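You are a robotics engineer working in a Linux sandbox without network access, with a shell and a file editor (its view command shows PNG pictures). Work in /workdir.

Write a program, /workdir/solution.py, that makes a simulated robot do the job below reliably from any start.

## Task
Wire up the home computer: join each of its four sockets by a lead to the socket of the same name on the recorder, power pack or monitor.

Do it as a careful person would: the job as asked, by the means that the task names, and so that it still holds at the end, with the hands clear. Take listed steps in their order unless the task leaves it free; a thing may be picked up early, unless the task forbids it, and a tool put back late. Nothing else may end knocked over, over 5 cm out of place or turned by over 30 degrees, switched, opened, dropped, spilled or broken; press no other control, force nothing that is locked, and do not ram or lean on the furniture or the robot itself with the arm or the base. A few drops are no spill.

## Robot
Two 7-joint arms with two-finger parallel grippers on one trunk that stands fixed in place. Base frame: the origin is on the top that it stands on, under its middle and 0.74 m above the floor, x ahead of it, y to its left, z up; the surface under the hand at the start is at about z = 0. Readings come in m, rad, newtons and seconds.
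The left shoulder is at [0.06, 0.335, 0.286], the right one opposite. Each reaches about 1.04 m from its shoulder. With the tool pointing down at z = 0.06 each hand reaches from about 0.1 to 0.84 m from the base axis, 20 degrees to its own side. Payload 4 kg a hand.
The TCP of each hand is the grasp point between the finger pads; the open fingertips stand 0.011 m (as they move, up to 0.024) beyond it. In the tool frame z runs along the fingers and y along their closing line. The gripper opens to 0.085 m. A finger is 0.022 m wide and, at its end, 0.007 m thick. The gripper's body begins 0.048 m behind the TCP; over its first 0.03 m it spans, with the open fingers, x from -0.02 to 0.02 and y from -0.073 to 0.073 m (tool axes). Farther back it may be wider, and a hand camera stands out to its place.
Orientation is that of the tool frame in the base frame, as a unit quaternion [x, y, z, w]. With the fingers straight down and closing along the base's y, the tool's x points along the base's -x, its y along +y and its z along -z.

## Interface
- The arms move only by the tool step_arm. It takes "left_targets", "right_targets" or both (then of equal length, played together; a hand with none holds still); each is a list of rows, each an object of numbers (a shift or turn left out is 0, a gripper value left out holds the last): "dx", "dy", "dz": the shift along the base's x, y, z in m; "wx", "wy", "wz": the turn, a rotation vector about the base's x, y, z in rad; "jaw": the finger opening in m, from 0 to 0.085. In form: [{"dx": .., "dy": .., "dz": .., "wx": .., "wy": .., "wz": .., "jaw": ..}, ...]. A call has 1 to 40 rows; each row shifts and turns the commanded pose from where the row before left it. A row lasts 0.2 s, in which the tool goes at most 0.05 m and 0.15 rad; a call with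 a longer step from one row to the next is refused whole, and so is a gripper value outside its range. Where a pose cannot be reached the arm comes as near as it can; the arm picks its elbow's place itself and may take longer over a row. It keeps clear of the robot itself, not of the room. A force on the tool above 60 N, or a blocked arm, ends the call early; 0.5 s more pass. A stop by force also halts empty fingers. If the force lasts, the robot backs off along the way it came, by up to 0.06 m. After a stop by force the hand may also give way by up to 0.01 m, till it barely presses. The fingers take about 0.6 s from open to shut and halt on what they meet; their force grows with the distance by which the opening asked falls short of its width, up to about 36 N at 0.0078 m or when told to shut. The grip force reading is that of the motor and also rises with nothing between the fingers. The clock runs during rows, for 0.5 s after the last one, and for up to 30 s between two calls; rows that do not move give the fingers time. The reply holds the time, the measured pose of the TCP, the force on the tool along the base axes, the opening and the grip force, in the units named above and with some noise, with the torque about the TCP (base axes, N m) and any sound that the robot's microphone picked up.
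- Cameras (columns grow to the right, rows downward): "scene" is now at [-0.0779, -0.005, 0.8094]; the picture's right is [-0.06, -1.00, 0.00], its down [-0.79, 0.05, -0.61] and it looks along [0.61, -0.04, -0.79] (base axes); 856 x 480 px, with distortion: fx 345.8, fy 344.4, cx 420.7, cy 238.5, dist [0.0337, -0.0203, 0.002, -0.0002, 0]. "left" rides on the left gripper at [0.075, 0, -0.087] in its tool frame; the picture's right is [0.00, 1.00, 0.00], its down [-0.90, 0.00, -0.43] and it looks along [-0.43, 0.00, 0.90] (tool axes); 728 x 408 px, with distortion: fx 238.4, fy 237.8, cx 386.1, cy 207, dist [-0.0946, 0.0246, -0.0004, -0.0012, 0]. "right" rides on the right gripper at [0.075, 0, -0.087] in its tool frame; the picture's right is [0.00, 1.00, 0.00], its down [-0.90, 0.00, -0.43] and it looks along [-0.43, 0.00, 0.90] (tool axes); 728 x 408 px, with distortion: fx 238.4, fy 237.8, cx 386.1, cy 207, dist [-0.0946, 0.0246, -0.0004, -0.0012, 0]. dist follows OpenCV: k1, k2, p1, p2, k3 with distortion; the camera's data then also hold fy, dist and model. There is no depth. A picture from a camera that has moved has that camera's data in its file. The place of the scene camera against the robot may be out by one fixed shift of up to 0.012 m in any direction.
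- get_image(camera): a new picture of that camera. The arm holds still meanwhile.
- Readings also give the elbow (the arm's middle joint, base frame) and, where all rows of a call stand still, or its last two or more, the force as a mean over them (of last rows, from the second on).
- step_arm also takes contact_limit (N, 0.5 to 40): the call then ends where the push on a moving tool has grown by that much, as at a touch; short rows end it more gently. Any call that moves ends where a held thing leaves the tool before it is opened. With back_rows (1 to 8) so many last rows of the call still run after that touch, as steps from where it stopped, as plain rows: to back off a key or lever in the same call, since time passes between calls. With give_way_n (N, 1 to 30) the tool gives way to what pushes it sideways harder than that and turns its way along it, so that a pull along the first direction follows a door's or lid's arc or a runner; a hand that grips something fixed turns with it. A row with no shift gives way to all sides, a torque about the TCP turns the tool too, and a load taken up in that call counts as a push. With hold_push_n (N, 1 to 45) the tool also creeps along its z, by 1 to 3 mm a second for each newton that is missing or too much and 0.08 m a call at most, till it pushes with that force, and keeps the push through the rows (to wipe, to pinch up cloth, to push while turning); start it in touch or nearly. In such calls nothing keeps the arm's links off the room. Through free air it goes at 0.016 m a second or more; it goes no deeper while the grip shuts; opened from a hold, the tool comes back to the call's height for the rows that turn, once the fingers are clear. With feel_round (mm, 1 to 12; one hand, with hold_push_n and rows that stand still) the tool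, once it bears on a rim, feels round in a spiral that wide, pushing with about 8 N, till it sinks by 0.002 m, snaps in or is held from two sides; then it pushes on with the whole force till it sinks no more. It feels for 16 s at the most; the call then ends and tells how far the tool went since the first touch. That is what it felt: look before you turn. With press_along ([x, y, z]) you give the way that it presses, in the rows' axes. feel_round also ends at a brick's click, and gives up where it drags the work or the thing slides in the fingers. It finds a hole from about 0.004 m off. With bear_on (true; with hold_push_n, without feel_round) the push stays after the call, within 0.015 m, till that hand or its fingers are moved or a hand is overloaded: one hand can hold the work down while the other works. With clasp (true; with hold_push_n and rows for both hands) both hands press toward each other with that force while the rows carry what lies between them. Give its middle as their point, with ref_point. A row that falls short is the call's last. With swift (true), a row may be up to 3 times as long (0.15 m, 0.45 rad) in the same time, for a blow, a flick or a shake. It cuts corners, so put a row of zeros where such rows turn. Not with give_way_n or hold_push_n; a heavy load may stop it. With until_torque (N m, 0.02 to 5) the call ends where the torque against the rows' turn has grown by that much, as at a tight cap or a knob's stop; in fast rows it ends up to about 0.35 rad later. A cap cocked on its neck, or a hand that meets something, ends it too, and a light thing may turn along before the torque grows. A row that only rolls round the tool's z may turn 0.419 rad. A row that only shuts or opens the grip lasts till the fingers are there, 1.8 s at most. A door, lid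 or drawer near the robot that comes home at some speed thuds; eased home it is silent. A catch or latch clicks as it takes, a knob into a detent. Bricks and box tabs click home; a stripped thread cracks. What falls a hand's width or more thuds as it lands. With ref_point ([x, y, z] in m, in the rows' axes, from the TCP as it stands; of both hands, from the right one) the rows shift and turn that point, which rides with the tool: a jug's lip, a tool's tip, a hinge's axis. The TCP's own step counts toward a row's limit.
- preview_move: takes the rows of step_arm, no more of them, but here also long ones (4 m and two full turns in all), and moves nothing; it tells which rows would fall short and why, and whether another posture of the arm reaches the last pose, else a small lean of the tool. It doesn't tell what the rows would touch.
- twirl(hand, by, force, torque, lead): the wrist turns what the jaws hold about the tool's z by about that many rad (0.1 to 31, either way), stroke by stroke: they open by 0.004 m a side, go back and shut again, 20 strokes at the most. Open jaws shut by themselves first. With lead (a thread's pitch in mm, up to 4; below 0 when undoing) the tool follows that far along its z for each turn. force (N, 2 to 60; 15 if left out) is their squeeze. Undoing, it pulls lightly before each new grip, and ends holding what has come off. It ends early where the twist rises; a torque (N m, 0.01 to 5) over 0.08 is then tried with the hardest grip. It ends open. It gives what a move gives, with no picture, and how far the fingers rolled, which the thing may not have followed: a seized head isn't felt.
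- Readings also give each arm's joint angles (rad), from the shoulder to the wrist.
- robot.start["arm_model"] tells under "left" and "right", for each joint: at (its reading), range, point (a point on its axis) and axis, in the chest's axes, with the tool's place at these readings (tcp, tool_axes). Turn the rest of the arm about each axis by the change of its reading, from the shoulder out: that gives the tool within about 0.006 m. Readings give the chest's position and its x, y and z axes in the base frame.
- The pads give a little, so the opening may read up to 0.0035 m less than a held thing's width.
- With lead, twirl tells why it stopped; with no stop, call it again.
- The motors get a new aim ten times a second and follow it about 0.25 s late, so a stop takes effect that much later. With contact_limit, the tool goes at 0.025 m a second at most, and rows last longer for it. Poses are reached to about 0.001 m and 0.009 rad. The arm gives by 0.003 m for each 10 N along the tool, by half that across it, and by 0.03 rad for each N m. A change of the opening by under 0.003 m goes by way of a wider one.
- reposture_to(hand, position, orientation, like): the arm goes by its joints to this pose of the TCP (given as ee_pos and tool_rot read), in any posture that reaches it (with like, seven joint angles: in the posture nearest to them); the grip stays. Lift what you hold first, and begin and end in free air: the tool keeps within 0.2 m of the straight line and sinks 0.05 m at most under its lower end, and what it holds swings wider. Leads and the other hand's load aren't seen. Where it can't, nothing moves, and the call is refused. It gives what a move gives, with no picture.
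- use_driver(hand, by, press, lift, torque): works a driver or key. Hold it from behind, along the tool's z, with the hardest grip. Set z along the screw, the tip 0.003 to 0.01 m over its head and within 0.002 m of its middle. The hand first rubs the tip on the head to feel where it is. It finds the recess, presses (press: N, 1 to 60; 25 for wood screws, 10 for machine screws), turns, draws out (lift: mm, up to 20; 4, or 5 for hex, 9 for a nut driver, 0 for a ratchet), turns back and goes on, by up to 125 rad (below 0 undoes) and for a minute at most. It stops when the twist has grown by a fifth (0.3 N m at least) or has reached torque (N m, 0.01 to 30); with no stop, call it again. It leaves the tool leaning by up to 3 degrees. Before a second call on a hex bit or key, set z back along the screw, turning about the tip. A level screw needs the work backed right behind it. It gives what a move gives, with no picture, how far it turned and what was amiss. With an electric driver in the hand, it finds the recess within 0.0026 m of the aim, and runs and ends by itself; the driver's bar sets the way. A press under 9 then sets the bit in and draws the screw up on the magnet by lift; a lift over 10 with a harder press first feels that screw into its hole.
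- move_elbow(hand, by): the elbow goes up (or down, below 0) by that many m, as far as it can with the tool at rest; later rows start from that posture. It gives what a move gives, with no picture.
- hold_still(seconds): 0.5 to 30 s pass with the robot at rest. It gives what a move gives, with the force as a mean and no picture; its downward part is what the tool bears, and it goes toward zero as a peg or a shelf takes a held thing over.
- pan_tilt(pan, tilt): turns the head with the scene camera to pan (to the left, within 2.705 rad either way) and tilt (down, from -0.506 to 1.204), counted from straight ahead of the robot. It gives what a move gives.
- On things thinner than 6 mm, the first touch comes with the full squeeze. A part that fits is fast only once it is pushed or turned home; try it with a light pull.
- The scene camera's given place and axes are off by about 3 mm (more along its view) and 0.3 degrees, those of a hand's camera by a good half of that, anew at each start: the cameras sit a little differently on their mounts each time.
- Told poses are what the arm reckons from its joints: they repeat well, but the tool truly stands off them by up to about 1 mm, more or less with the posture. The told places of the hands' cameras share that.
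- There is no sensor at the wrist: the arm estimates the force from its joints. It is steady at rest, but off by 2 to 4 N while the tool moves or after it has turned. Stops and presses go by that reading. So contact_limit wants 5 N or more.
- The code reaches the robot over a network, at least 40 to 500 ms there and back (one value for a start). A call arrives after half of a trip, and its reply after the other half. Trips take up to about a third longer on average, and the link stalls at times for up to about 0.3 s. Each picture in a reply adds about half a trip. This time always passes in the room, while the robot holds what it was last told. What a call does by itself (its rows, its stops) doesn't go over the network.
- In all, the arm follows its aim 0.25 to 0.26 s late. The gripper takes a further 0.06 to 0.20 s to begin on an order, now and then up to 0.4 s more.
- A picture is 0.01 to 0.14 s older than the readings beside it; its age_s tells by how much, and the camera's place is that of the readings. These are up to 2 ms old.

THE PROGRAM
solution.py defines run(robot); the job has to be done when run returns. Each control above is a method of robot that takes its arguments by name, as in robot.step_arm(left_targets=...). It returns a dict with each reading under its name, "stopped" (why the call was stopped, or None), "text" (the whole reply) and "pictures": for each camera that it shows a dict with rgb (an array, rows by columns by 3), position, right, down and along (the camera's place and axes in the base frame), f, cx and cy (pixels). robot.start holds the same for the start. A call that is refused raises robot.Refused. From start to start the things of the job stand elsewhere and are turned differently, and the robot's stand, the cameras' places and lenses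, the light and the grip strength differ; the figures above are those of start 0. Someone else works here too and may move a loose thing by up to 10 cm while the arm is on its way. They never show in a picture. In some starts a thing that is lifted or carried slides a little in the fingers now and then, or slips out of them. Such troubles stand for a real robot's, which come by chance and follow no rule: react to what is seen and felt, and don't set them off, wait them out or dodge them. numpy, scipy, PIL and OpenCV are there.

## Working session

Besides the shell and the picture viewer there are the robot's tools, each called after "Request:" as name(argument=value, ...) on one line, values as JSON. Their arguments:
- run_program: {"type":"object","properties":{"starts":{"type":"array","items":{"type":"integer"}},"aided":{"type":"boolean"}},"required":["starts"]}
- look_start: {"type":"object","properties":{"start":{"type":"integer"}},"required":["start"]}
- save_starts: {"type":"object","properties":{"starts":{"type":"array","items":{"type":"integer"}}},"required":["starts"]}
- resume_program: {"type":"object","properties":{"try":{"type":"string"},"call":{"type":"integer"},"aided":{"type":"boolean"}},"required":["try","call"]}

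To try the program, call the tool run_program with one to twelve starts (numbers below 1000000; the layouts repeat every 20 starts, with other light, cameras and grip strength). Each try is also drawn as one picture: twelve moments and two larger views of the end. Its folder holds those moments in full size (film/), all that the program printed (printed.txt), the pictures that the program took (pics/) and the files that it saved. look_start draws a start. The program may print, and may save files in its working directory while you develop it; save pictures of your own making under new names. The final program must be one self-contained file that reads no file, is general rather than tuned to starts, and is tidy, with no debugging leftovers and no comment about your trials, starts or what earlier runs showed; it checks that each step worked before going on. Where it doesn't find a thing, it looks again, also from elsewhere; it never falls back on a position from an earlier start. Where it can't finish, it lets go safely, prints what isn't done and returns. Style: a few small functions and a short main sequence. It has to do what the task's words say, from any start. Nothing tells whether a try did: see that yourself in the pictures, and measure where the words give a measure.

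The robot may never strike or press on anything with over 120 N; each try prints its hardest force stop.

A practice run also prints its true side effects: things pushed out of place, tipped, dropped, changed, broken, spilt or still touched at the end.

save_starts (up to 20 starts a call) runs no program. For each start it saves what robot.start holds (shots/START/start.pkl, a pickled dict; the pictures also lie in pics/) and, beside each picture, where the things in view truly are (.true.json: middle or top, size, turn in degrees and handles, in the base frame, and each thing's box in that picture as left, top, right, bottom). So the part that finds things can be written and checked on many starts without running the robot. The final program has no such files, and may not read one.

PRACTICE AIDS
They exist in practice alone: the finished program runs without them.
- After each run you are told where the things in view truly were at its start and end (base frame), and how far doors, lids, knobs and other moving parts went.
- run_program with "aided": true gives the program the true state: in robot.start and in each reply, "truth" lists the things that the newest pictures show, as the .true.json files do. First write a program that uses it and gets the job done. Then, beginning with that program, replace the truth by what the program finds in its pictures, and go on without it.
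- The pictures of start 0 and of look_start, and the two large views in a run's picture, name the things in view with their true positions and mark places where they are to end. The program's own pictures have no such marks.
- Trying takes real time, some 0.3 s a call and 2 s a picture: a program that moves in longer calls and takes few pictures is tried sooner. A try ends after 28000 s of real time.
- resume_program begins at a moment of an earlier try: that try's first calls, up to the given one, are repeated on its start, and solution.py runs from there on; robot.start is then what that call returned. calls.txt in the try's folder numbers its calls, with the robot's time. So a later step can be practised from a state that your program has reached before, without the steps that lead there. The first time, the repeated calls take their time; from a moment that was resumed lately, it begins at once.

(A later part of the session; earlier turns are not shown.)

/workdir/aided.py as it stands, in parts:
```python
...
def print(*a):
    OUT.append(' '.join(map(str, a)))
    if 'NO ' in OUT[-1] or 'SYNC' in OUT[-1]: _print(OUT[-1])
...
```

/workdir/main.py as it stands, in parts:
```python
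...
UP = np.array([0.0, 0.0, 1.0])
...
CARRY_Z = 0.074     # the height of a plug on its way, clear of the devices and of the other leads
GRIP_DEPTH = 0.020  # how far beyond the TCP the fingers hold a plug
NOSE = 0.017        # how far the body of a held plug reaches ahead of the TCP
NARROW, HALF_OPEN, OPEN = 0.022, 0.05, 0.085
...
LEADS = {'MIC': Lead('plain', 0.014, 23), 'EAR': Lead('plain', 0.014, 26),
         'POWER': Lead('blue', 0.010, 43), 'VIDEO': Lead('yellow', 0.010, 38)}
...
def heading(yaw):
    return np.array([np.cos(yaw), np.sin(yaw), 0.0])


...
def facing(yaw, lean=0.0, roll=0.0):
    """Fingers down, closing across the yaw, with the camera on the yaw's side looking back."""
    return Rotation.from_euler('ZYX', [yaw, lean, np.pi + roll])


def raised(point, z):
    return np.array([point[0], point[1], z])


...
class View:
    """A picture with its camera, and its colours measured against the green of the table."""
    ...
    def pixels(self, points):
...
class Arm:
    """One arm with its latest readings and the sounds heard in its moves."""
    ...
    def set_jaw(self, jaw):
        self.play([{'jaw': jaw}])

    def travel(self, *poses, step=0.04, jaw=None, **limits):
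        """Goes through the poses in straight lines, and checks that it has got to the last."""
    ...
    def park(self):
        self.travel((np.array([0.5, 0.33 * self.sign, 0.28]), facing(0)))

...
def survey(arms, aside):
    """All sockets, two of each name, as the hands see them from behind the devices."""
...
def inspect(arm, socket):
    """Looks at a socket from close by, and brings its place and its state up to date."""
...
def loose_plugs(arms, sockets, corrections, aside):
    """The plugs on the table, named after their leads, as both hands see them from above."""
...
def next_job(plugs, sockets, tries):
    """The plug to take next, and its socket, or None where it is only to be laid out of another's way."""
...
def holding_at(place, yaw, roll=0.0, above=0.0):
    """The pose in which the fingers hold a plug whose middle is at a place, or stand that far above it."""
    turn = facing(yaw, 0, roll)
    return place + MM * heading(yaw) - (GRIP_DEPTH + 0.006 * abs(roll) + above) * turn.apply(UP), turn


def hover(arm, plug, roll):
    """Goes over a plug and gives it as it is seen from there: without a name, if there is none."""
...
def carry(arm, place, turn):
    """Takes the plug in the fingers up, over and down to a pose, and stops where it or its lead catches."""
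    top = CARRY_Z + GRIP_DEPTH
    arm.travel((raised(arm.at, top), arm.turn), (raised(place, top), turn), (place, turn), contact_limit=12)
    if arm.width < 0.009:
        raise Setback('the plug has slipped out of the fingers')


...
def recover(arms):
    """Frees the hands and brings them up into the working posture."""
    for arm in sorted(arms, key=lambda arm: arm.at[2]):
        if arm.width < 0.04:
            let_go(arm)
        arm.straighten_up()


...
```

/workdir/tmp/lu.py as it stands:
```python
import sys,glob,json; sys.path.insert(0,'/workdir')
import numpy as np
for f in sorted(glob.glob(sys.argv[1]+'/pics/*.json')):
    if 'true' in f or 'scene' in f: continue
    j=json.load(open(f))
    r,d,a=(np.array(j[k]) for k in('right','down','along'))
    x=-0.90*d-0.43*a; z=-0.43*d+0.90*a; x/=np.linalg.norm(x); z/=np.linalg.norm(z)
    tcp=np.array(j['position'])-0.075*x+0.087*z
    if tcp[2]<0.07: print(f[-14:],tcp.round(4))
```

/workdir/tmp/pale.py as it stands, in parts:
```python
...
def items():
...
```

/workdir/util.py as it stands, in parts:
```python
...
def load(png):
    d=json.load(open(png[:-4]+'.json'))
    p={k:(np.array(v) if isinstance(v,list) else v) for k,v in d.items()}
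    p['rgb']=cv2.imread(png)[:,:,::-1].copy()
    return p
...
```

Request:
run_program(starts=[73410,73411,73412,73413,73414,73415,73416,73417,73418,73419])

```text
start 73410: the program ran to its end; ended at 1177 s after 678 calls; force stops 0; side effects: none; picture: runs/027_start73410/film.png
truly, at the start (base frame, m): white lead middle [0.64, -0.21, 0.002]; white plug middle [0.482, -0.139, 0.006], turned 110.0 degrees; white plug middle [0.563, -0.365, 0.006], turned 110.0 degrees; grey lead middle [0.558, -0.231, 0.003]; grey plug middle [0.452, -0.193, 0.006], turned 105.0 degrees; grey plug middle [0.486, -0.318, 0.006], turned 105.0 degrees; blue lead middle [0.622, 0.135, 0.002]; blue plug middle [0.544, -0.005, 0.006], turned 100.0 degrees; blue plug middle [0.502, 0.241, 0.006], turned 100.0 degrees; yellow lead middle [0.654, 0.119, -0.002]; yellow plug middle [0.482, -0.046, 0.006], turned 78.0 degrees; yellow plug middle [0.565, 0.339, 0.006], turned 78.0 degrees; power resistor middle [0.448, -0.515, 0.115], turned 98.0 degrees; data recorder middle [0.297, -0.305, 0.033], turned 93.0 degrees; power pack middle [0.324, 0.161, 0.031], turned 87.0 degrees; test monitor middle [0.299, 0.317, 0.095], turned 89.0 degrees
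truly, at the end (base frame, m): white lead middle [0.545, -0.215, 0.012]; white plug middle [0.419, -0.097, 0.032], turned 90.0 degrees; white plug middle [0.422, -0.333, 0.032], turned 92.0 degrees; grey lead middle [0.525, -0.221, 0.022]; grey plug middle [0.447, -0.178, 0.009], turned 101.0 degrees; grey plug middle [0.421, -0.273, 0.032], turned 91.0 degrees; blue lead middle [0.546, 0.065, 0.014]; blue plug middle [0.421, -0.007, 0.032], turned 89.0 degrees; blue plug middle [0.449, 0.155, 0.032], turned 87.0 degrees; yellow lead middle [0.576, 0.166, 0.011]; yellow plug middle [0.421, 0.053, 0.032], turned 90.0 degrees; yellow plug middle [0.426, 0.316, 0.032], turned 89.0 degrees; power resistor middle [0.448, -0.515, 0.115], turned 98.0 degrees; test monitor middle [0.299, 0.317, 0.095], turned 89.0 degrees; fuse middle [0.45, -0.585, 0.113], turned -175.0 degrees; data recorder middle [0.296, -0.307, 0.033], turned 92.0 degrees
Looking again: the plug has not gone home in the MIC socket.
Looking again: the plug has not gone home in the MIC socket.
Looking again: the plug has not gone home in the MIC socket.
Looking again: the plug has not gone home in the MIC socket.
Looking again: the plug has not gone home in the MIC socket.
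Looking again: the plug has not gone home in the MIC socket.
Looking again: the plug has not gone home in the MIC socket.
Looking again: the plug has not gone home in the MIC socket.
Looking again: the plug has not gone home in the MIC socket.
Not joined: MIC

start 73411: the program ran to its end; ended at 507 s after 298 calls; force stops 0; side effects: none; picture: runs/027_start73411/film.png
truly, at the start (base frame, m): white lead middle [0.614, -0.221, 0.003]; white plug middle [0.459, -0.139, 0.006], turned 106.0 degrees; white plug middle [0.526, -0.369, 0.006], turned 108.0 degrees; grey lead middle [0.632, -0.191, 0.003]; grey plug middle [0.573, -0.098, 0.006], turned 69.0 degrees; grey plug middle [0.519, -0.216, 0.006], turned 71.0 degrees; blue lead middle [0.601, 0.138, 0.002]; blue plug middle [0.471, 0.025, 0.006], turned 88.0 degrees; blue plug middle [0.529, 0.26, 0.006], turned 92.0 degrees; yellow lead middle [0.639, 0.153, 0.001]; yellow plug middle [0.478, -0.022, 0.006], turned 86.0 degrees; yellow plug middle [0.516, 0.371, 0.006], turned 75.0 degrees; power pack middle [0.311, 0.164, 0.031], turned 92.0 degrees; power resistor middle [0.448, -0.515, 0.115], turned 98.0 degrees; data recorder middle [0.295, -0.297, 0.033], turned 90.0 degrees; home computer middle [0.295, -0.052, 0.032], turned 90.0 degrees
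truly, at the end (base frame, m): white lead middle [0.532, -0.208, 0.013]; white plug middle [0.419, -0.097, 0.032], turned 90.0 degrees; white plug middle [0.419, -0.327, 0.032], turned 90.0 degrees; grey lead middle [0.511, -0.219, 0.017]; grey plug middle [0.42, -0.157, 0.032], turned 90.0 degrees; grey plug middle [0.419, -0.267, 0.032], turned 90.0 degrees; blue lead middle [0.539, 0.081, 0.013]; blue plug middle [0.421, -0.007, 0.032], turned 90.0 degrees; blue plug middle [0.437, 0.169, 0.032], turned 92.0 degrees; yellow lead middle [0.577, 0.176, 0.01]; yellow plug middle [0.421, 0.053, 0.032], turned 90.0 degrees; yellow plug middle [0.433, 0.337, 0.032], turned 88.0 degrees; power resistor middle [0.448, -0.515, 0.115], turned 98.0 degrees; test monitor middle [0.306, 0.34, 0.095], turned 89.0 degrees; fuse middle [0.45, -0.585, 0.113], turned -175.0 degrees; data recorder middle [0.294, -0.297, 0.033], turned 90.0 degrees
All four leads are plugged in.

start 73412: the program ran to its end; ended at 525 s after 310 calls; force stops 0; side effects: none; picture: runs/027_start73412/film.png
truly, at the start (base frame, m): white lead middle [0.616, -0.236, 0.002]; white plug middle [0.485, -0.123, 0.006], turned 93.0 degrees; white plug middle [0.497, -0.362, 0.006], turned 93.0 degrees; grey lead middle [0.666, -0.169, 0.004]; grey plug middle [0.585, -0.092, 0.006], turned 82.0 degrees; grey plug middle [0.566, -0.22, 0.006], turned 82.0 degrees; blue lead middle [0.573, 0.175, 0.002]; blue plug middle [0.485, 0.041, 0.006], turned 95.0 degrees; blue plug middle [0.461, 0.29, 0.006], turned 95.0 degrees; yellow lead middle [0.632, 0.165, 0.002]; yellow plug middle [0.5, -0.034, 0.006], turned 91.0 degrees; yellow plug middle [0.495, 0.361, 0.006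], turned 91.0 degrees; power pack middle [0.295, 0.165, 0.031], turned 90.0 degrees; test monitor middle [0.3, 0.318, 0.095], turned 87.0 degrees; data recorder middle [0.301, -0.297, 0.033], turned 91.0 degrees; home computer middle [0.301, -0.049, 0.032], turned 92.0 degrees
truly, at the end (base frame, m): white lead middle [0.546, -0.21, 0.012]; white plug middle [0.419, -0.093, 0.032], turned 90.0 degrees; white plug middle [0.422, -0.324, 0.032], turned 92.0 degrees; grey lead middle [0.512, -0.213, 0.016]; grey plug middle [0.42, -0.153, 0.032], turned 91.0 degrees; grey plug middle [0.422, -0.264, 0.032], turned 91.0 degrees; blue lead middle [0.532, 0.083, 0.014]; blue plug middle [0.421, -0.003, 0.032], turned 90.0 degrees; blue plug middle [0.421, 0.165, 0.032], turned 90.0 degrees; yellow lead middle [0.58, 0.171, 0.01]; yellow plug middle [0.421, 0.057, 0.032], turned 89.0 degrees; yellow plug middle [0.427, 0.312, 0.032], turned 88.0 degrees; power resistor middle [0.448, -0.515, 0.115], turned 98.0 degrees; test monitor middle [0.3, 0.318, 0.095], turned 87.0 degrees; fuse middle [0.45, -0.585, 0.113], turned -175.0 degrees; data recorder middle [0.296, -0.297, 0.033], turned 91.0 degrees
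All four leads are plugged in.

start 73413: the program ran to its end; ended at 454 s after 291 calls; force stops 0; side effects: none; picture: runs/027_start73413/film.png
truly, at the start (base frame, m): white lead middle [0.615, -0.24, 0.003]; white plug middle [0.491, -0.124, 0.006], turned 89.0 degrees; white plug middle [0.488, -0.363, 0.006], turned 94.0 degrees; grey lead middle [0.618, -0.26, 0.003]; grey plug middle [0.535, -0.184, 0.006], turned 83.0 degrees; grey plug middle [0.519, -0.313, 0.006], turned 84.0 degrees; blue lead middle [0.617, 0.133, 0.002]; blue plug middle [0.485, 0.043, 0.006], turned 73.0 degrees; blue plug middle [0.556, 0.282, 0.006], turned 73.0 degrees; yellow lead middle [0.648, 0.15, 0.0]; yellow plug middle [0.485, -0.024, 0.006], turned 81.0 degrees; yellow plug middle [0.546, 0.365, 0.006], turned 81.0 degrees; power pack middle [0.356, 0.169, 0.031], turned 92.0 degrees; data recorder middle [0.31, -0.298, 0.033], turned 90.0 degrees; home computer middle [0.309, -0.044, 0.032], turned 88.0 degrees; test monitor middle [0.307, 0.34, 0.095], turned 83.0 degrees
truly, at the end (base frame, m): white lead middle [0.546, -0.21, 0.012]; white plug middle [0.422, -0.091, 0.032], turned 90.0 degrees; white plug middle [0.422, -0.327, 0.032], turned 92.0 degrees; grey lead middle [0.512, -0.209, 0.018]; grey plug middle [0.421, -0.151, 0.032], turned 90.0 degrees; grey plug middle [0.42, -0.267, 0.032], turned 91.0 degrees; blue lead middle [0.561, 0.081, 0.014]; blue plug middle [0.424, -0.001, 0.032], turned 89.0 degrees; blue plug middle [0.481, 0.175, 0.032], turned 93.0 degrees; yellow lead middle [0.583, 0.167, 0.01]; yellow plug middle [0.425, 0.058, 0.032], turned 88.0 degrees; yellow plug middle [0.433, 0.324, 0.032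], turned 83.0 degrees; power resistor middle [0.448, -0.515, 0.115], turned 98.0 degrees; test monitor middle [0.307, 0.34, 0.095], turned 83.0 degrees; fuse middle [0.45, -0.585, 0.113], turned -175.0 degrees; power pack middle [0.354, 0.169, 0.031], turned 93.0 degrees
All four leads are plugged in.

start 73414: the program ran to its end; ended at 482 s after 278 calls; force stops 0; side effects: none; picture: runs/027_start73414/film.png
truly, at the start (base frame, m): white lead middle [0.629, -0.279, 0.002]; white plug middle [0.516, -0.147, 0.006], turned 85.0 degrees; white plug middle [0.493, -0.386, 0.006], turned 84.0 degrees; grey lead middle [0.571, -0.258, 0.003]; grey plug middle [0.469, -0.209, 0.006], turned 100.0 degrees; grey plug middle [0.491, -0.338, 0.006], turned 100.0 degrees; blue lead middle [0.581, 0.088, 0.002]; blue plug middle [0.46, -0.018, 0.006], turned 80.0 degrees; blue plug middle [0.503, 0.228, 0.006], turned 80.0 degrees; yellow lead middle [0.652, 0.098, 0.0]; yellow plug middle [0.501, -0.087, 0.006], turned 85.0 degrees; yellow plug middle [0.535, 0.306, 0.006], turned 85.0 degrees; power pack middle [0.302, 0.155, 0.031], turned 88.0 degrees; test monitor middle [0.306, 0.319, 0.095], turned 87.0 degrees; power resistor middle [0.448, -0.515, 0.115], turned 98.0 degrees; data recorder middle [0.313, -0.31, 0.033], turned 92.0 degrees
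truly, at the end (base frame, m): white lead middle [0.546, -0.216, 0.012]; white plug middle [0.42, -0.097, 0.032], turned 90.0 degrees; white plug middle [0.424, -0.338, 0.032], turned 93.0 degrees; grey lead middle [0.512, -0.215, 0.018]; grey plug middle [0.42, -0.156, 0.032], turned 91.0 degrees; grey plug middle [0.422, -0.278, 0.032], turned 93.0 degrees; blue lead middle [0.537, 0.071, 0.014]; blue plug middle [0.422, -0.007, 0.032], turned 90.0 degrees; blue plug middle [0.427, 0.152, 0.032], turned 88.0 degrees; yellow lead middle [0.58, 0.164, 0.01]; yellow plug middle [0.421, 0.053, 0.032], turned 89.0 degrees; yellow plug middle [0.433, 0.313, 0.032], turned 87.0 degrees; power resistor middle [0.448, -0.515, 0.115], turned 98.0 degrees; test monitor middle [0.306, 0.319, 0.095], turned 87.0 degrees; fuse middle [0.45, -0.585, 0.113], turned -175.0 degrees; data recorder middle [0.298, -0.314, 0.033], turned 93.0 degrees
All four leads are plugged in.

start 73415: the program ran to its end; ended at 440 s after 275 calls; force stops 0; side effects: none; picture: runs/027_start73415/film.png
truly, at the start (base frame, m): white lead middle [0.588, -0.226, 0.002]; white plug middle [0.468, -0.1, 0.006], turned 87.0 degrees; white plug middle [0.457, -0.34, 0.006], turned 87.0 degrees; grey lead middle [0.573, -0.189, 0.003]; grey plug middle [0.464, -0.161, 0.006], turned 111.0 degrees; grey plug middle [0.51, -0.282, 0.006], turned 111.0 degrees; blue lead middle [0.602, 0.104, 0.002]; blue plug middle [0.481, -0.002, 0.006], turned 80.0 degrees; blue plug middle [0.524, 0.245, 0.006], turned 80.0 degrees; yellow lead middle [0.645, 0.122, 0.001]; yellow plug middle [0.482, -0.053, 0.006], turned 81.0 degrees; yellow plug middle [0.543, 0.337, 0.006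], turned 81.0 degrees; power resistor middle [0.448, -0.515, 0.115], turned 98.0 degrees; data recorder middle [0.295, -0.298, 0.033], turned 90.0 degrees; fuse middle [0.45, -0.585, 0.113], turned -175.0 degrees; power pack middle [0.303, 0.165, 0.031], turned 92.0 degrees
truly, at the end (base frame, m): white lead middle [0.544, -0.216, 0.012]; white plug middle [0.419, -0.097, 0.032], turned 90.0 degrees; white plug middle [0.419, -0.328, 0.032], turned 90.0 degrees; grey lead middle [0.511, -0.213, 0.018]; grey plug middle [0.42, -0.157, 0.032], turned 90.0 degrees; grey plug middle [0.419, -0.268, 0.032], turned 90.0 degrees; blue lead middle [0.535, 0.081, 0.014]; blue plug middle [0.421, -0.007, 0.032], turned 89.0 degrees; blue plug middle [0.429, 0.168, 0.032], turned 92.0 degrees; yellow lead middle [0.582, 0.164, 0.01]; yellow plug middle [0.421, 0.053, 0.032], turned 90.0 degrees; yellow plug middle [0.436, 0.32, 0.032], turned 86.0 degrees; power resistor middle [0.448, -0.515, 0.115], turned 98.0 degrees; test monitor middle [0.309, 0.328, 0.095], turned 86.0 degrees; fuse middle [0.45, -0.585, 0.113], turned -175.0 degrees; data recorder middle [0.294, -0.298, 0.033], turned 90.0 degrees
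All four leads are plugged in.

start 73416: the program ran to its end; ended at 516 s after 282 calls; force stops 0; side effects: none; picture: runs/027_start73416/film.png
truly, at the start (base frame, m): white lead middle [0.629, -0.237, 0.002]; white plug middle [0.487, -0.138, 0.006], turned 99.0 degrees; white plug middle [0.524, -0.375, 0.006], turned 99.0 degrees; grey lead middle [0.601, -0.225, 0.003]; grey plug middle [0.491, -0.201, 0.006], turned 112.0 degrees; grey plug middle [0.541, -0.321, 0.006], turned 112.0 degrees; blue lead middle [0.616, 0.121, 0.002]; blue plug middle [0.511, -0.001, 0.006], turned 88.0 degrees; blue plug middle [0.52, 0.249, 0.006], turned 88.0 degrees; yellow lead middle [0.622, 0.148, 0.002]; yellow plug middle [0.497, -0.055, 0.006], turned 93.0 degrees; yellow plug middle [0.479, 0.339, 0.006], turned 93.0 degrees; power pack middle [0.295, 0.165, 0.031], turned 90.0 degrees; power resistor middle [0.448, -0.515, 0.115], turned 98.0 degrees; test monitor middle [0.306, 0.336, 0.095], turned 90.0 degrees; data recorder middle [0.295, -0.297, 0.033], turned 90.0 degrees
truly, at the end (base frame, m): white lead middle [0.548, -0.213, 0.012]; white plug middle [0.428, -0.097, 0.032], turned 93.0 degrees; white plug middle [0.419, -0.328, 0.032], turned 90.0 degrees; grey lead middle [0.516, -0.212, 0.019]; grey plug middle [0.43, -0.157, 0.032], turned 93.0 degrees; grey plug middle [0.419, -0.268, 0.032], turned 90.0 degrees; blue lead middle [0.534, 0.083, 0.014]; blue plug middle [0.426, -0.007, 0.032], turned 92.0 degrees; blue plug middle [0.422, 0.166, 0.032], turned 90.0 degrees; yellow lead middle [0.582, 0.183, 0.01]; yellow plug middle [0.423, 0.053, 0.032], turned 92.0 degrees; yellow plug middle [0.433, 0.336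, 0.032], turned 90.0 degrees; power resistor middle [0.448, -0.515, 0.115], turned 98.0 degrees; test monitor middle [0.306, 0.336, 0.095], turned 90.0 degrees; fuse middle [0.45, -0.585, 0.113], turned -175.0 degrees; data recorder middle [0.294, -0.298, 0.033], turned 90.0 degrees
All four leads are plugged in.

start 73417: the program ran to its end; ended at 469 s after 275 calls; force stops 0; side effects: none; picture: runs/027_start73417/film.png
truly, at the start (base frame, m): white lead middle [0.631, -0.249, 0.002]; white plug middle [0.516, -0.119, 0.006], turned 85.0 degrees; white plug middle [0.496, -0.358, 0.006], turned 85.0 degrees; grey lead middle [0.595, -0.28, 0.003]; grey plug middle [0.541, -0.181, 0.006], turned 64.0 degrees; grey plug middle [0.483, -0.297, 0.006], turned 64.0 degrees; blue lead middle [0.614, 0.14, 0.002]; blue plug middle [0.514, 0.014, 0.006], turned 90.0 degrees; blue plug middle [0.513, 0.264, 0.006], turned 90.0 degrees; yellow lead middle [0.614, 0.169, 0.002]; yellow plug middle [0.484, -0.031, 0.006], turned 91.0 degrees; yellow plug middle [0.475, 0.364, 0.006], turned 91.0 degrees; power resistor middle [0.448, -0.515, 0.115], turned 98.0 degrees; data recorder middle [0.295, -0.297, 0.033], turned 90.0 degrees; power pack middle [0.305, 0.164, 0.031], turned 92.0 degrees; fuse middle [0.45, -0.585, 0.113], turned -175.0 degrees
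truly, at the end (base frame, m): white lead middle [0.545, -0.213, 0.012]; white plug middle [0.423, -0.094, 0.032], turned 91.0 degrees; white plug middle [0.419, -0.328, 0.032], turned 90.0 degrees; grey lead middle [0.513, -0.21, 0.019]; grey plug middle [0.424, -0.153, 0.032], turned 91.0 degrees; grey plug middle [0.419, -0.268, 0.032], turned 90.0 degrees; blue lead middle [0.538, 0.083, 0.014]; blue plug middle [0.423, -0.004, 0.032], turned 90.0 degrees; blue plug middle [0.431, 0.167, 0.032], turned 92.0 degrees; yellow lead middle [0.581, 0.182, 0.01]; yellow plug middle [0.422, 0.056, 0.032], turned 90.0 degrees; yellow plug middle [0.433, 0.32, 0.032], turned 87.0 degrees; power resistor middle [0.448, -0.515, 0.115], turned 98.0 degrees; test monitor middle [0.306, 0.327, 0.095], turned 87.0 degrees; fuse middle [0.45, -0.585, 0.113], turned -175.0 degrees; data recorder middle [0.294, -0.298, 0.033], turned 90.0 degrees
All four leads are plugged in.

start 73418: the program ran to its end; ended at 527 s after 328 calls; force stops 0; side effects: none; picture: runs/027_start73418/film.png
truly, at the start (base frame, m): white lead middle [0.578, -0.327, 0.002]; white plug middle [0.453, -0.206, 0.006], turned 90.0 degrees; white plug middle [0.452, -0.446, 0.006], turned 90.0 degrees; grey lead middle [0.548, -0.342, 0.003]; grey plug middle [0.479, -0.253, 0.006], turned 73.0 degrees; grey plug middle [0.441, -0.378, 0.006], turned 73.0 degrees; blue lead middle [0.531, 0.059, 0.002]; blue plug middle [0.443, -0.075, 0.006], turned 96.0 degrees; blue plug middle [0.418, 0.174, 0.006], turned 96.0 degrees; yellow lead middle [0.612, 0.003, -0.004]; yellow plug middle [0.426, -0.146, 0.006], turned 73.0 degrees; yellow plug middle [0.542, 0.231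, 0.006], turned 74.0 degrees; power resistor middle [0.398, -0.615, 0.115], turned 98.0 degrees; fuse middle [0.4, -0.685, 0.113], turned -175.0 degrees; fuse middle [0.4, -0.715, 0.113], turned 170.0 degrees; battery cell middle [0.405, -0.78, 0.117], turned 78.0 degrees
truly, at the end (base frame, m): white lead middle [0.498, -0.306, 0.012]; white plug middle [0.369, -0.197, 0.032], turned 90.0 degrees; white plug middle [0.375, -0.414, 0.032], turned 94.0 degrees; grey lead middle [0.463, -0.303, 0.018]; grey plug middle [0.369, -0.257, 0.032], turned 90.0 degrees; grey plug middle [0.372, -0.355, 0.032], turned 93.0 degrees; blue lead middle [0.484, -0.019, 0.014]; blue plug middle [0.371, -0.107, 0.032], turned 90.0 degrees; blue plug middle [0.377, 0.07, 0.032], turned 92.0 degrees; yellow lead middle [0.528, 0.068, 0.011]; yellow plug middle [0.371, -0.047, 0.032], turned 90.0 degrees; yellow plug middle [0.38, 0.216, 0.032], turned 90.0 degrees; test monitor middle [0.253, 0.217, 0.095], turned 90.0 degrees; power resistor middle [0.398, -0.615, 0.115], turned 98.0 degrees; data recorder middle [0.248, -0.392, 0.033], turned 93.0 degrees; home computer middle [0.244, -0.152, 0.032], turned 90.0 degrees
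Looking again: the plug has not gone home in the VIDEO socket.
All four leads are plugged in.

start 73419: the program ran to its end; ended at 515 s after 327 calls; force stops 0; side effects: none; picture: runs/027_start73419/film.png
truly, at the start (base frame, m): white lead middle [0.595, -0.259, 0.002]; white plug middle [0.49, -0.121, 0.006], turned 81.0 degrees; white plug middle [0.453, -0.358, 0.006], turned 81.0 degrees; grey lead middle [0.574, -0.271, 0.003]; grey plug middle [0.503, -0.184, 0.006], turned 74.0 degrees; grey plug middle [0.468, -0.309, 0.006], turned 74.0 degrees; blue lead middle [0.6, 0.118, 0.002]; blue plug middle [0.517, -0.02, 0.006], turned 98.0 degrees; blue plug middle [0.484, 0.228, 0.006], turned 98.0 degrees; yellow lead middle [0.657, 0.123, -0.009]; yellow plug middle [0.542, -0.084, 0.006], turned 96.0 degrees; yellow plug middle [0.503, 0.307, 0.006], turned 94.0 degrees; power pack middle [0.32, 0.173, 0.031], turned 89.0 degrees; power resistor middle [0.448, -0.515, 0.115], turned 98.0 degrees; data recorder middle [0.295, -0.297, 0.033], turned 90.0 degrees; test monitor middle [0.303, 0.326, 0.095], turned 90.0 degrees
truly, at the end (base frame, m): white lead middle [0.545, -0.21, 0.012]; white plug middle [0.423, -0.088, 0.032], turned 91.0 degrees; white plug middle [0.419, -0.328, 0.032], turned 90.0 degrees; grey lead middle [0.512, -0.208, 0.019]; grey plug middle [0.423, -0.148, 0.032], turned 91.0 degrees; grey plug middle [0.419, -0.268, 0.032], turned 90.0 degrees; blue lead middle [0.545, 0.082, 0.014]; blue plug middle [0.424, 0.002, 0.032], turned 90.0 degrees; blue plug middle [0.445, 0.171, 0.032], turned 89.0 degrees; yellow lead middle [0.581, 0.178, 0.011]; yellow plug middle [0.422, 0.062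, 0.032], turned 90.0 degrees; yellow plug middle [0.43, 0.327, 0.032], turned 90.0 degrees; power resistor middle [0.448, -0.515, 0.115], turned 98.0 degrees; test monitor middle [0.303, 0.326, 0.095], turned 91.0 degrees; fuse middle [0.45, -0.585, 0.113], turned -175.0 degrees; data recorder middle [0.294, -0.298, 0.033], turned 90.0 degrees
Looking again: the plug has not gone home in the EAR socket.
All four leads are plugged in.
```

```bash
cd /workdir && md5sum solution.py main.py && for s in 73410 73418 73419; do echo == $s; python3 tmp/lu.py runs/027_start$s; done
```

```text
93ef71fe99eb6a44ca78c1b1f2bf4f6f  solution.py
93ef71fe99eb6a44ca78c1b1f2bf4f6f  main.py
== 73410
/040_left.json [ 0.4541 -0.0042  0.0522]
/072_left.json [0.4827 0.1542 0.0529]
104_right.json [ 0.4611 -0.2677  0.0528]
137_right.json [ 0.4625 -0.3274  0.0524]
/172_left.json [0.4575 0.3173 0.0519]
203_right.json [ 0.4592 -0.0973  0.0524]
237_right.json [ 0.4593 -0.1565  0.0516]
/293_left.json [0.4523 0.0545 0.0517]
322_right.json [ 0.4582 -0.1578  0.0512]
377_right.json [ 0.4582 -0.1573  0.0521]
433_right.json [ 0.4577 -0.1568  0.0519]
488_right.json [ 0.4583 -0.1565  0.052 ]
542_right.json [ 0.458  -0.158   0.0519]
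596_right.json [ 0.4582 -0.1581  0.0524]
650_right.json [ 0.4589 -0.1573  0.0523]
704_right.json [ 0.4577 -0.1579  0.0518]
== 73418
/040_left.json [0.4128 0.2173 0.0528]
102_right.json [ 0.4136 -0.2578  0.0525]
135_right.json [ 0.4243 -0.3498  0.0524]
168_right.json [ 0.419  -0.4101  0.0525]
201_right.json [ 0.4126 -0.1963  0.0526]
/234_left.json [0.4127 0.2161 0.0531]
265_right.json [ 0.4086 -0.107   0.052 ]
/294_left.json [0.4183 0.0723 0.0523]
326_right.json [ 0.4086 -0.0473  0.0529]
== 73419
041_right.json [ 0.4582 -0.2656  0.0516]
/078_left.json [ 0.4667 -0.0015  0.0522]
109_right.json [ 0.4566 -0.3255  0.0525]
/167_left.json [0.4793 0.1716 0.0523]
/197_left.json [0.466  0.0612 0.0523]
230_right.json [ 0.4626 -0.1428  0.0527]
263_right.json [ 0.4576 -0.3259  0.0527]
296_right.json [ 0.4598 -0.0858  0.0526]
/326_left.json [0.463  0.3287 0.0524]
```

View /workdir/runs/027_start73410/film.png

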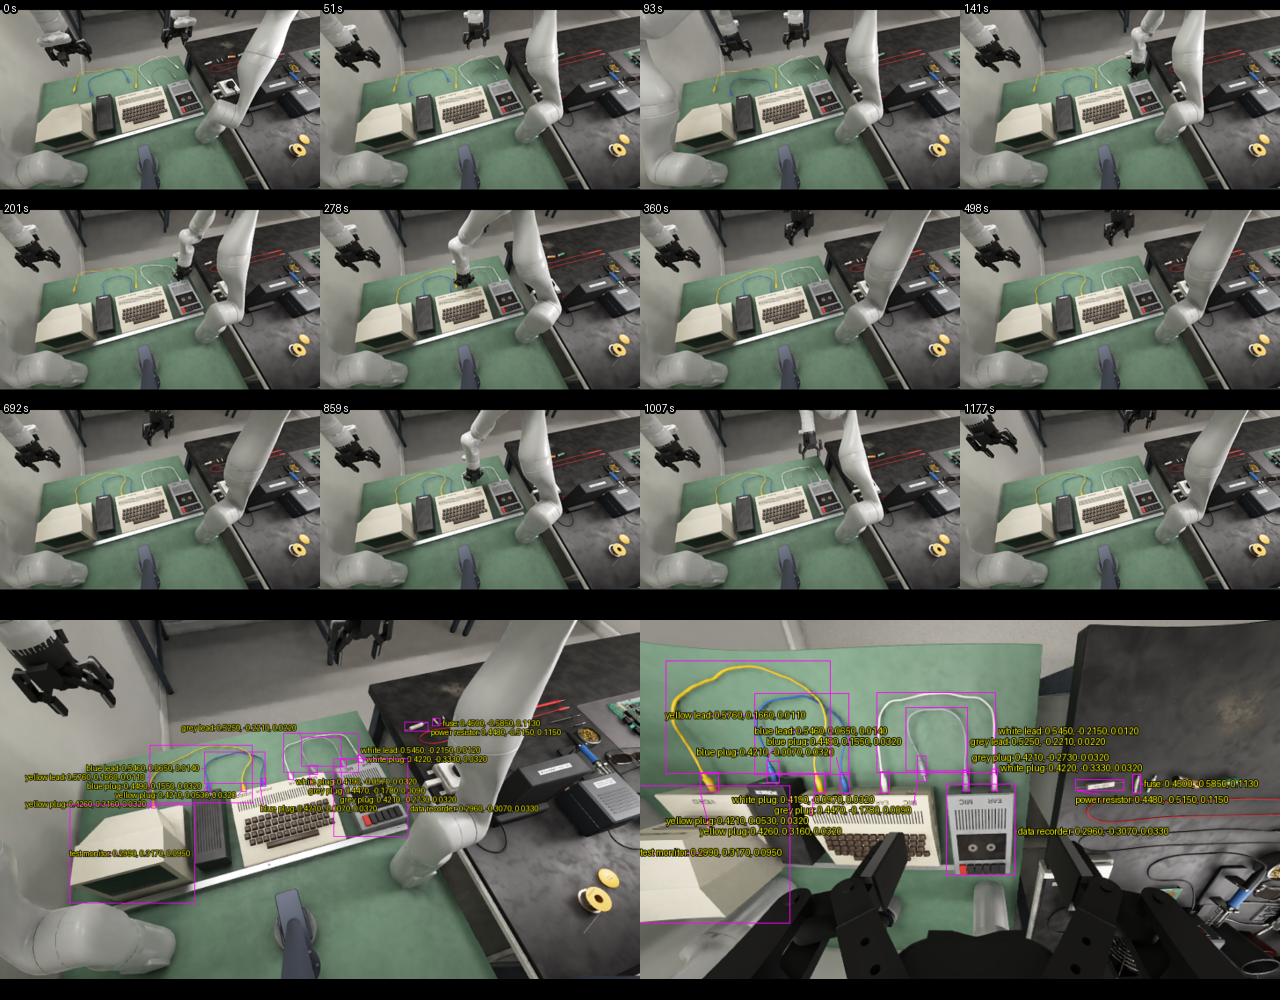

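```bash
cd /workdir && cat > tmp/lu3.py <<'E'
import sys,glob,json; sys.path.insert(0,'/workdir')
import numpy as np, cv2
from util import load
import main as m
def tcp(j):
    r,d,a=(np.array(j[k]) for k in('right','down','along'))
    x=-0.90*d-0.43*a; z=-0.43*d+0.90*a; x/=np.linalg.norm(x); z/=np.linalg.norm(z)
    return np.array(j['position'])-0.075*x+0.087*z, np.arctan2(x[1],x[0])
tiles=[]
for a in sys.argv[1:]:
    s,n=a.split(':'); f=glob.glob(f'runs/*_start{s}/pics/{n}_*.png')[0]
    p=load(f); v=m.View(p); t,yaw=tcp(p); mid=t-0.02*m.UP
    u,w=v.pixels(mid)
    img=cv2.resize(p['rgb'][int(w)-75:int(w)+85,int(u)-35:int(u)+45],None,fx=4,fy=4,interpolation=cv2.INTER_CUBIC)
    img=np.uint8(255*(img/255.)**0.7)
    cv2.putText(img,a,(5,20),0,0.6,(255,255,0),2)
    tiles.append(img)
n=4 if len(tiles)>5 else len(tiles)
tiles+= [tiles[0]*0]*(-len(tiles)%n)
cv2.imwrite('tmp/a.png',np.vstack([np.hstack(tiles[i:i+n]) for i in range(0,len(tiles),n)])[:,:,::-1])
E
python3 tmp/lu3.py 73410:104 73410:237 73410:322 73410:433 73419:109 73419:263 73418:040 73418:234
```

```text
(no output)
```

View /workdir/tmp/a.png

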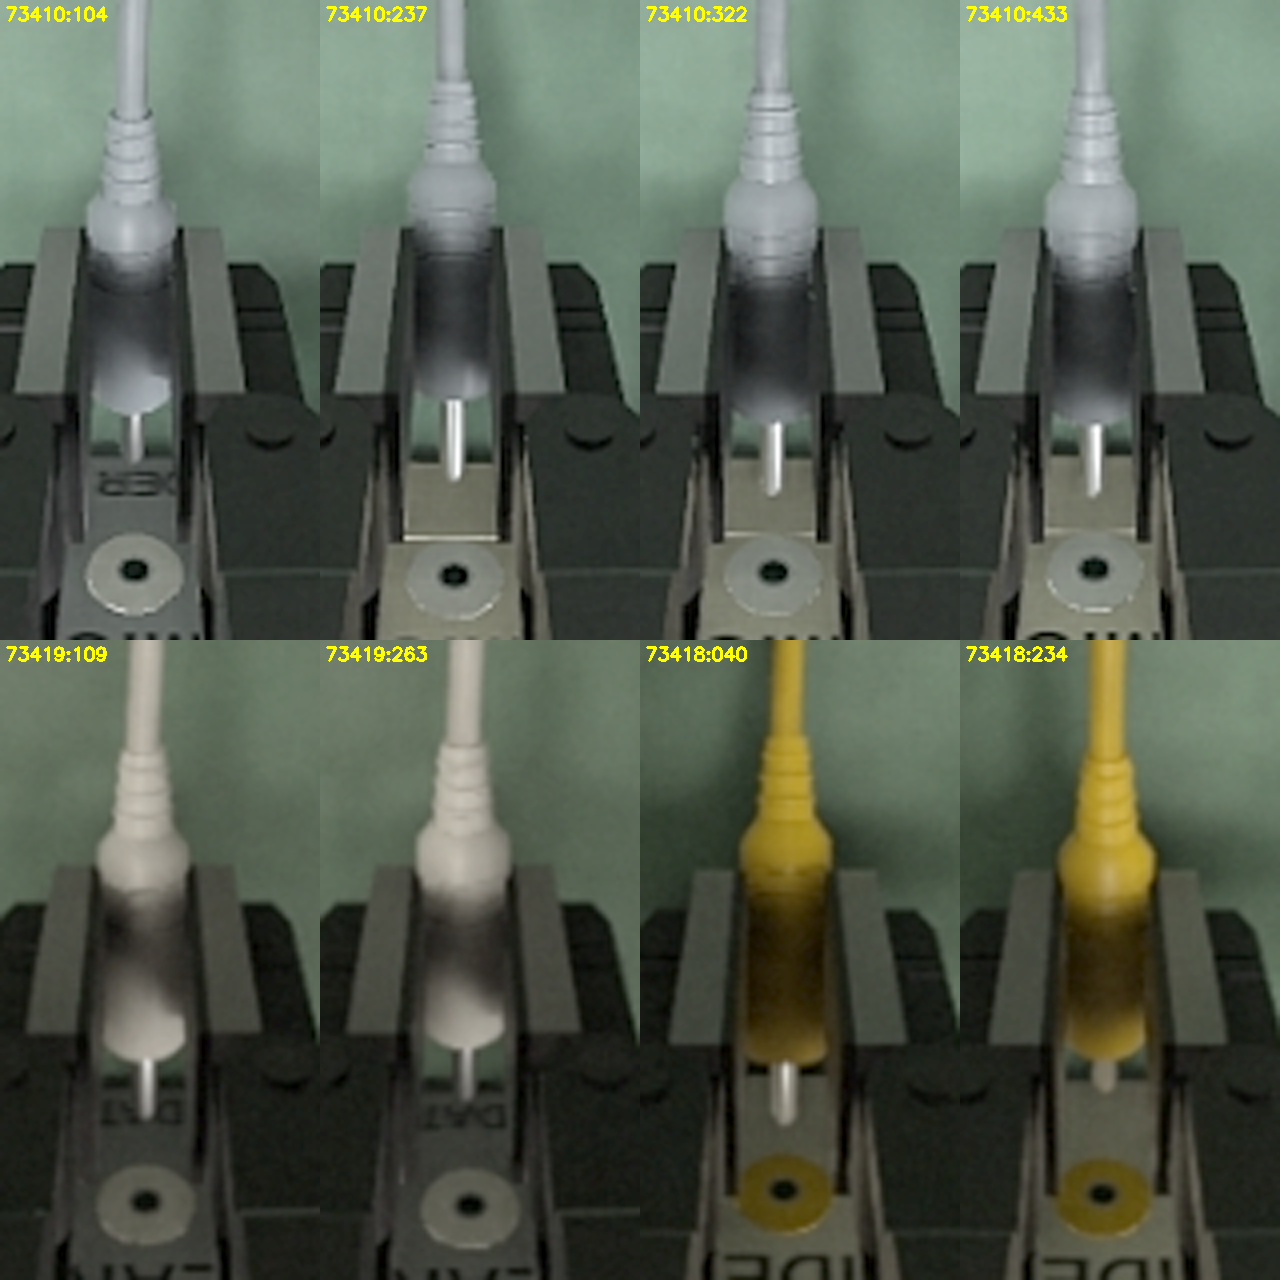

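```bash
cd /workdir && sed -n 225,300p runs/027_start73410/calls.txt | awk '{printf "%s %s %s| ", $1,$2,substr($4,1,4)}'; cat > probe.py <<'E'


# ======== probe, development only ========
def _truth(robot, cam, tag):
    st = robot.get_image(camera=cam)
    cv2.imwrite(f'probe_{len(_P):02d}_{tag}_{cam}.png', st['pictures'][cam]['rgb'][:, :, ::-1])
    _P.append((tag, cam, st['pictures'][cam], st.get('truth'), st['right_ee_pos'], st['right_tool_rot'], st['right_grip_width'], st['right_grasp_force']))
    pickle.dump(_P, open('probe.pkl', 'wb'))
_P = []
def _run(robot):
    arms = left, right = [Arm(robot, 'left'), Arm(robot, 'right')]
    recover(arms)
    sockets = survey(arms, 0)
    plug, socket = next_job(loose_plugs(arms, sockets, [], 0), sockets, dict.fromkeys(LEADS, 0))
    left.park()
    inspect(right, socket)
    close = hover(right, plug, 0)
    left.travel((np.array([0.50, 0.10, 0.2]), facing(np.pi / 2, 0)), (np.array([0.50, 0.0, 0.10]), facing(np.pi / 2, 0.35)))
    both = lambda tag: (_truth(robot, 'left', tag), _truth(robot, 'right', tag))
    both('lying')
    right.travel(holding_at(close.at, close.yaw, 0, 0.05), jaw=NARROW)
    right.travel(holding_at(close.at, close.yaw, 0), step=0.008)
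    both('down')
    right.set_jaw(0)
    both('shut')
    right.travel((raised(right.at, 0.052), right.turn), contact_limit=12)
    both('up1')
    right.travel((raised(right.at, CARRY_Z + GRIP_DEPTH), right.turn), contact_limit=12)
    both('up2')
    before = socket.at + (NOSE + 0.014 + 0.022) * heading(socket.yaw) + 0.02 * UP
    carry(right, before, facing(socket.yaw))
    both('before')
E
cat main.py shim.py probe.py > solution.py
```

```text
225 344.7 step| 226 346.1 step| 227 347.0 move| 228 348.4 step| 229 360.2 step| 230 362.2 repo| 231 363.1 move| 232 363.9 step| 233 368.0 step| 234 369.0 repo| 235 371.4 step| 236 371.5 get_| 237 376.3 step| 238 376.4 get_| 239 380.9 step| 240 384.5 step| 241 384.6 get_| 242 389.2 step| 243 389.3 get_| 244 393.2 step| 245 393.3 get_| 246 396.0 step| 247 396.1 get_| 248 398.7 step| 249 400.5 step| 250 400.6 get_| 251 403.3 step| 252 403.4 get_| 253 405.4 step| 254 407.6 step| 255 408.6 step| 256 417.9 step| 257 418.0 get_| 258 419.4 step| 259 420.4 step| 260 421.4 step| 261 422.4 step| 262 423.4 step| 263 424.3 step| 264 425.3 step| 265 426.5 step| 266 427.3 step| 267 428.3 step| 268 429.7 step| 269 430.9 step| 270 431.0 get_| 271 433.4 step| 272 433.4 get_| 273 435.6 step| 274 435.8 get_| 275 438.4 step| 276 440.2 step| 277 440.3 get_| 278 442.6 step| 279 442.7 get_| 280 444.5 step| 281 446.7 step| 282 447.7 step| 283 454.3 step| 284 454.4 get_| 285 455.8 step| 286 456.8 step| 287 457.8 step| 288 458.8 step| 289 459.9 step| 290 460.9 step| 291 461.9 step| 292 462.7 step| 293 464.1 step| 294 464.9 step| 295 466.3 step| 296 467.1 step| 297 468.5 step| 298 469.3 step| 299 470.8 step| 300 471.6 step| 
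```

Request:
resume_program(try="027_start73410", call=275, aided=true)

```text
start 73410: the program crashed; ended at 492 s after 28 calls; force stops 0; side effects: none; picture: runs/028_start73410/film.png
truly, at the start (base frame, m): white lead middle [0.64, -0.21, 0.002]; white plug middle [0.482, -0.139, 0.006], turned 110.0 degrees; white plug middle [0.563, -0.365, 0.006], turned 110.0 degrees; grey lead middle [0.558, -0.231, 0.003]; grey plug middle [0.452, -0.193, 0.006], turned 105.0 degrees; grey plug middle [0.486, -0.318, 0.006], turned 105.0 degrees; blue lead middle [0.622, 0.135, 0.002]; blue plug middle [0.544, -0.005, 0.006], turned 100.0 degrees; blue plug middle [0.502, 0.241, 0.006], turned 100.0 degrees; yellow lead middle [0.654, 0.119, -0.002]; yellow plug middle [0.482, -0.046, 0.006], turned 78.0 degrees; yellow plug middle [0.565, 0.339, 0.006], turned 78.0 degrees; power resistor middle [0.448, -0.515, 0.115], turned 98.0 degrees; data recorder middle [0.297, -0.305, 0.033], turned 93.0 degrees; power pack middle [0.324, 0.161, 0.031], turned 87.0 degrees; test monitor middle [0.299, 0.317, 0.095], turned 89.0 degrees
truly, at the end (base frame, m): white lead middle [0.545, -0.215, 0.012]; white plug middle [0.419, -0.097, 0.032], turned 90.0 degrees; white plug middle [0.422, -0.333, 0.032], turned 92.0 degrees; grey lead middle [0.526, -0.223, 0.021]; grey plug middle [0.453, -0.189, 0.009], turned 111.0 degrees; grey plug middle [0.421, -0.273, 0.032], turned 92.0 degrees; blue lead middle [0.546, 0.065, 0.014]; blue plug middle [0.421, -0.007, 0.032], turned 90.0 degrees; blue plug middle [0.449, 0.155, 0.032], turned 87.0 degrees; yellow lead middle [0.576, 0.167, 0.011]; yellow plug middle [0.421, 0.053, 0.032],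 turned 90.0 degrees; yellow plug middle [0.426, 0.316, 0.032], turned 89.0 degrees; data recorder middle [0.296, -0.307, 0.033], turned 92.0 degrees; home computer middle [0.294, -0.052, 0.032], turned 90.0 degrees; power pack middle [0.322, 0.162, 0.031], turned 87.0 degrees; power resistor middle [0.448, -0.515, 0.115], turned 98.0 degrees
Traceback (most recent call last):
  File "solution.py", line 753, in run
    try: _run(p)
         ~~~~^^^
  File "solution.py", line 776, in _run
    both('lying')
    ~~~~^^^^^^^^^
  File "solution.py", line 775, in <lambda>
    both = lambda tag: (_truth(robot, 'left', tag), _truth(robot, 'right', tag))
                        ~~~~~~^^^^^^^^^^^^^^^^^^^^
  File "solution.py", line 763, in _truth
    _P.append((tag, cam, st['pictures'][cam], st.get('truth'), st['right_ee_pos'], st['right_tool_rot'], st['right_grip_width'], st['right_grasp_force']))
                                                               ~~^^^^^^^^^^^^^^^^
KeyError: 'right_ee_pos'
```

```bash
cd /workdir && sed -i "s/st\['right_ee_pos'\], st\['right_tool_rot'\], st\['right_grip_width'\], st\['right_grasp_force'\]/*[robot.last[k] for k in ('right_ee_pos','right_tool_rot','right_grip_width','right_grasp_force')]/" probe.py && cat main.py shim.py probe.py > solution.py
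```

```text
(no output)
```

Request:
resume_program(try="027_start73410", call=275, aided=true)

```text
start 73410: the program ran to its end; ended at 508 s after 45 calls; force stops 0; side effects: mic lead a is still touched; picture: runs/029_start73410/film.png
truly, at the start (base frame, m): white lead middle [0.64, -0.21, 0.002]; white plug middle [0.482, -0.139, 0.006], turned 110.0 degrees; white plug middle [0.563, -0.365, 0.006], turned 110.0 degrees; grey lead middle [0.558, -0.231, 0.003]; grey plug middle [0.452, -0.193, 0.006], turned 105.0 degrees; grey plug middle [0.486, -0.318, 0.006], turned 105.0 degrees; blue lead middle [0.622, 0.135, 0.002]; blue plug middle [0.544, -0.005, 0.006], turned 100.0 degrees; blue plug middle [0.502, 0.241, 0.006], turned 100.0 degrees; yellow lead middle [0.654, 0.119, -0.002]; yellow plug middle [0.482, -0.046, 0.006], turned 78.0 degrees; yellow plug middle [0.565, 0.339, 0.006], turned 78.0 degrees; power resistor middle [0.448, -0.515, 0.115], turned 98.0 degrees; data recorder middle [0.297, -0.305, 0.033], turned 93.0 degrees; power pack middle [0.324, 0.161, 0.031], turned 87.0 degrees; test monitor middle [0.299, 0.317, 0.095], turned 89.0 degrees
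truly, at the end (base frame, m): white lead middle [0.545, -0.215, 0.012]; white plug middle [0.419, -0.097, 0.032], turned 90.0 degrees; white plug middle [0.422, -0.333, 0.032], turned 92.0 degrees; grey lead middle [0.531, -0.221, 0.034]; grey plug middle [0.46, -0.156, 0.036], turned 89.0 degrees; grey plug middle [0.421, -0.273, 0.032], turned 92.0 degrees; blue lead middle [0.546, 0.065, 0.014]; blue plug middle [0.421, -0.007, 0.032], turned 90.0 degrees; blue plug middle [0.449, 0.155, 0.032], turned 87.0 degrees; yellow lead middle [0.576, 0.167, 0.011]; yellow plug middle [0.421, 0.053, 0.032], turned 90.0 degrees; yellow plug middle [0.426, 0.316, 0.032], turned 89.0 degrees; home computer middle [0.294, -0.052, 0.032], turned 90.0 degrees; data recorder middle [0.296, -0.307, 0.033], turned 92.0 degrees; power pack middle [0.322, 0.162, 0.031], turned 87.0 degrees; test monitor middle [0.299, 0.317, 0.095], turned 89.0 degrees
```

```bash
cd /workdir && cat > tmp/pr.py <<'E'
import sys,pickle; sys.path.insert(0,'/workdir')
import numpy as np, cv2, main as m
np.set_printoptions(precision=4,suppress=True)
P=pickle.load(open(sys.argv[1]+'/probe.pkl','rb'))
tiles={'left':[],'right':[]}
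for tag,cam,p,truth,pos,rot,w,f in P:
    g=[t for t in truth if 'grey plug' in str(t.get('name',t.get('what',''))) ]
    g=min(g,key=lambda t:np.linalg.norm(np.array(t['middle'])[:2]-pos[:2]))
    if cam=='left': print(tag,np.array(pos),w,f,{k:v for k,v in g.items() if k not in('name','box')})
    v=m.View(p); u,wv=v.pixels(np.array(g['middle'])); u,wv=int(u),int(wv)
    pad=cv2.copyMakeBorder(p['rgb'],100,100,100,100,0)
    img=cv2.resize(pad[wv+20:wv+180,u+20:u+180],None,fx=2.6,fy=2.6,interpolation=cv2.INTER_CUBIC)
    cv2.putText(img,tag,(5,20),0,0.6,(255,255,0),2); tiles[cam].append(img)
L=tiles['left']
cv2.imwrite('tmp/a.png',np.vstack([np.hstack(L[:3]),np.hstack(L[3:6])])[:,:,::-1])
L=tiles['right']
cv2.imwrite('tmp/b.png',np.vstack([np.hstack(L[:3]),np.hstack(L[3:6])])[:,:,::-1])
E
python3 tmp/pr.py runs/029_start73410
```

```text
Traceback (most recent call last):
  File "/workdir/tmp/pr.py", line 8, in <module>
    g=min(g,key=lambda t:np.linalg.norm(np.array(t['middle'])[:2]-pos[:2]))
  File "/workdir/tmp/pr.py", line 8, in <lambda>
    g=min(g,key=lambda t:np.linalg.norm(np.array(t['middle'])[:2]-pos[:2]))
                                                 ~^^^^^^^^^^
KeyError: 'middle'
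```

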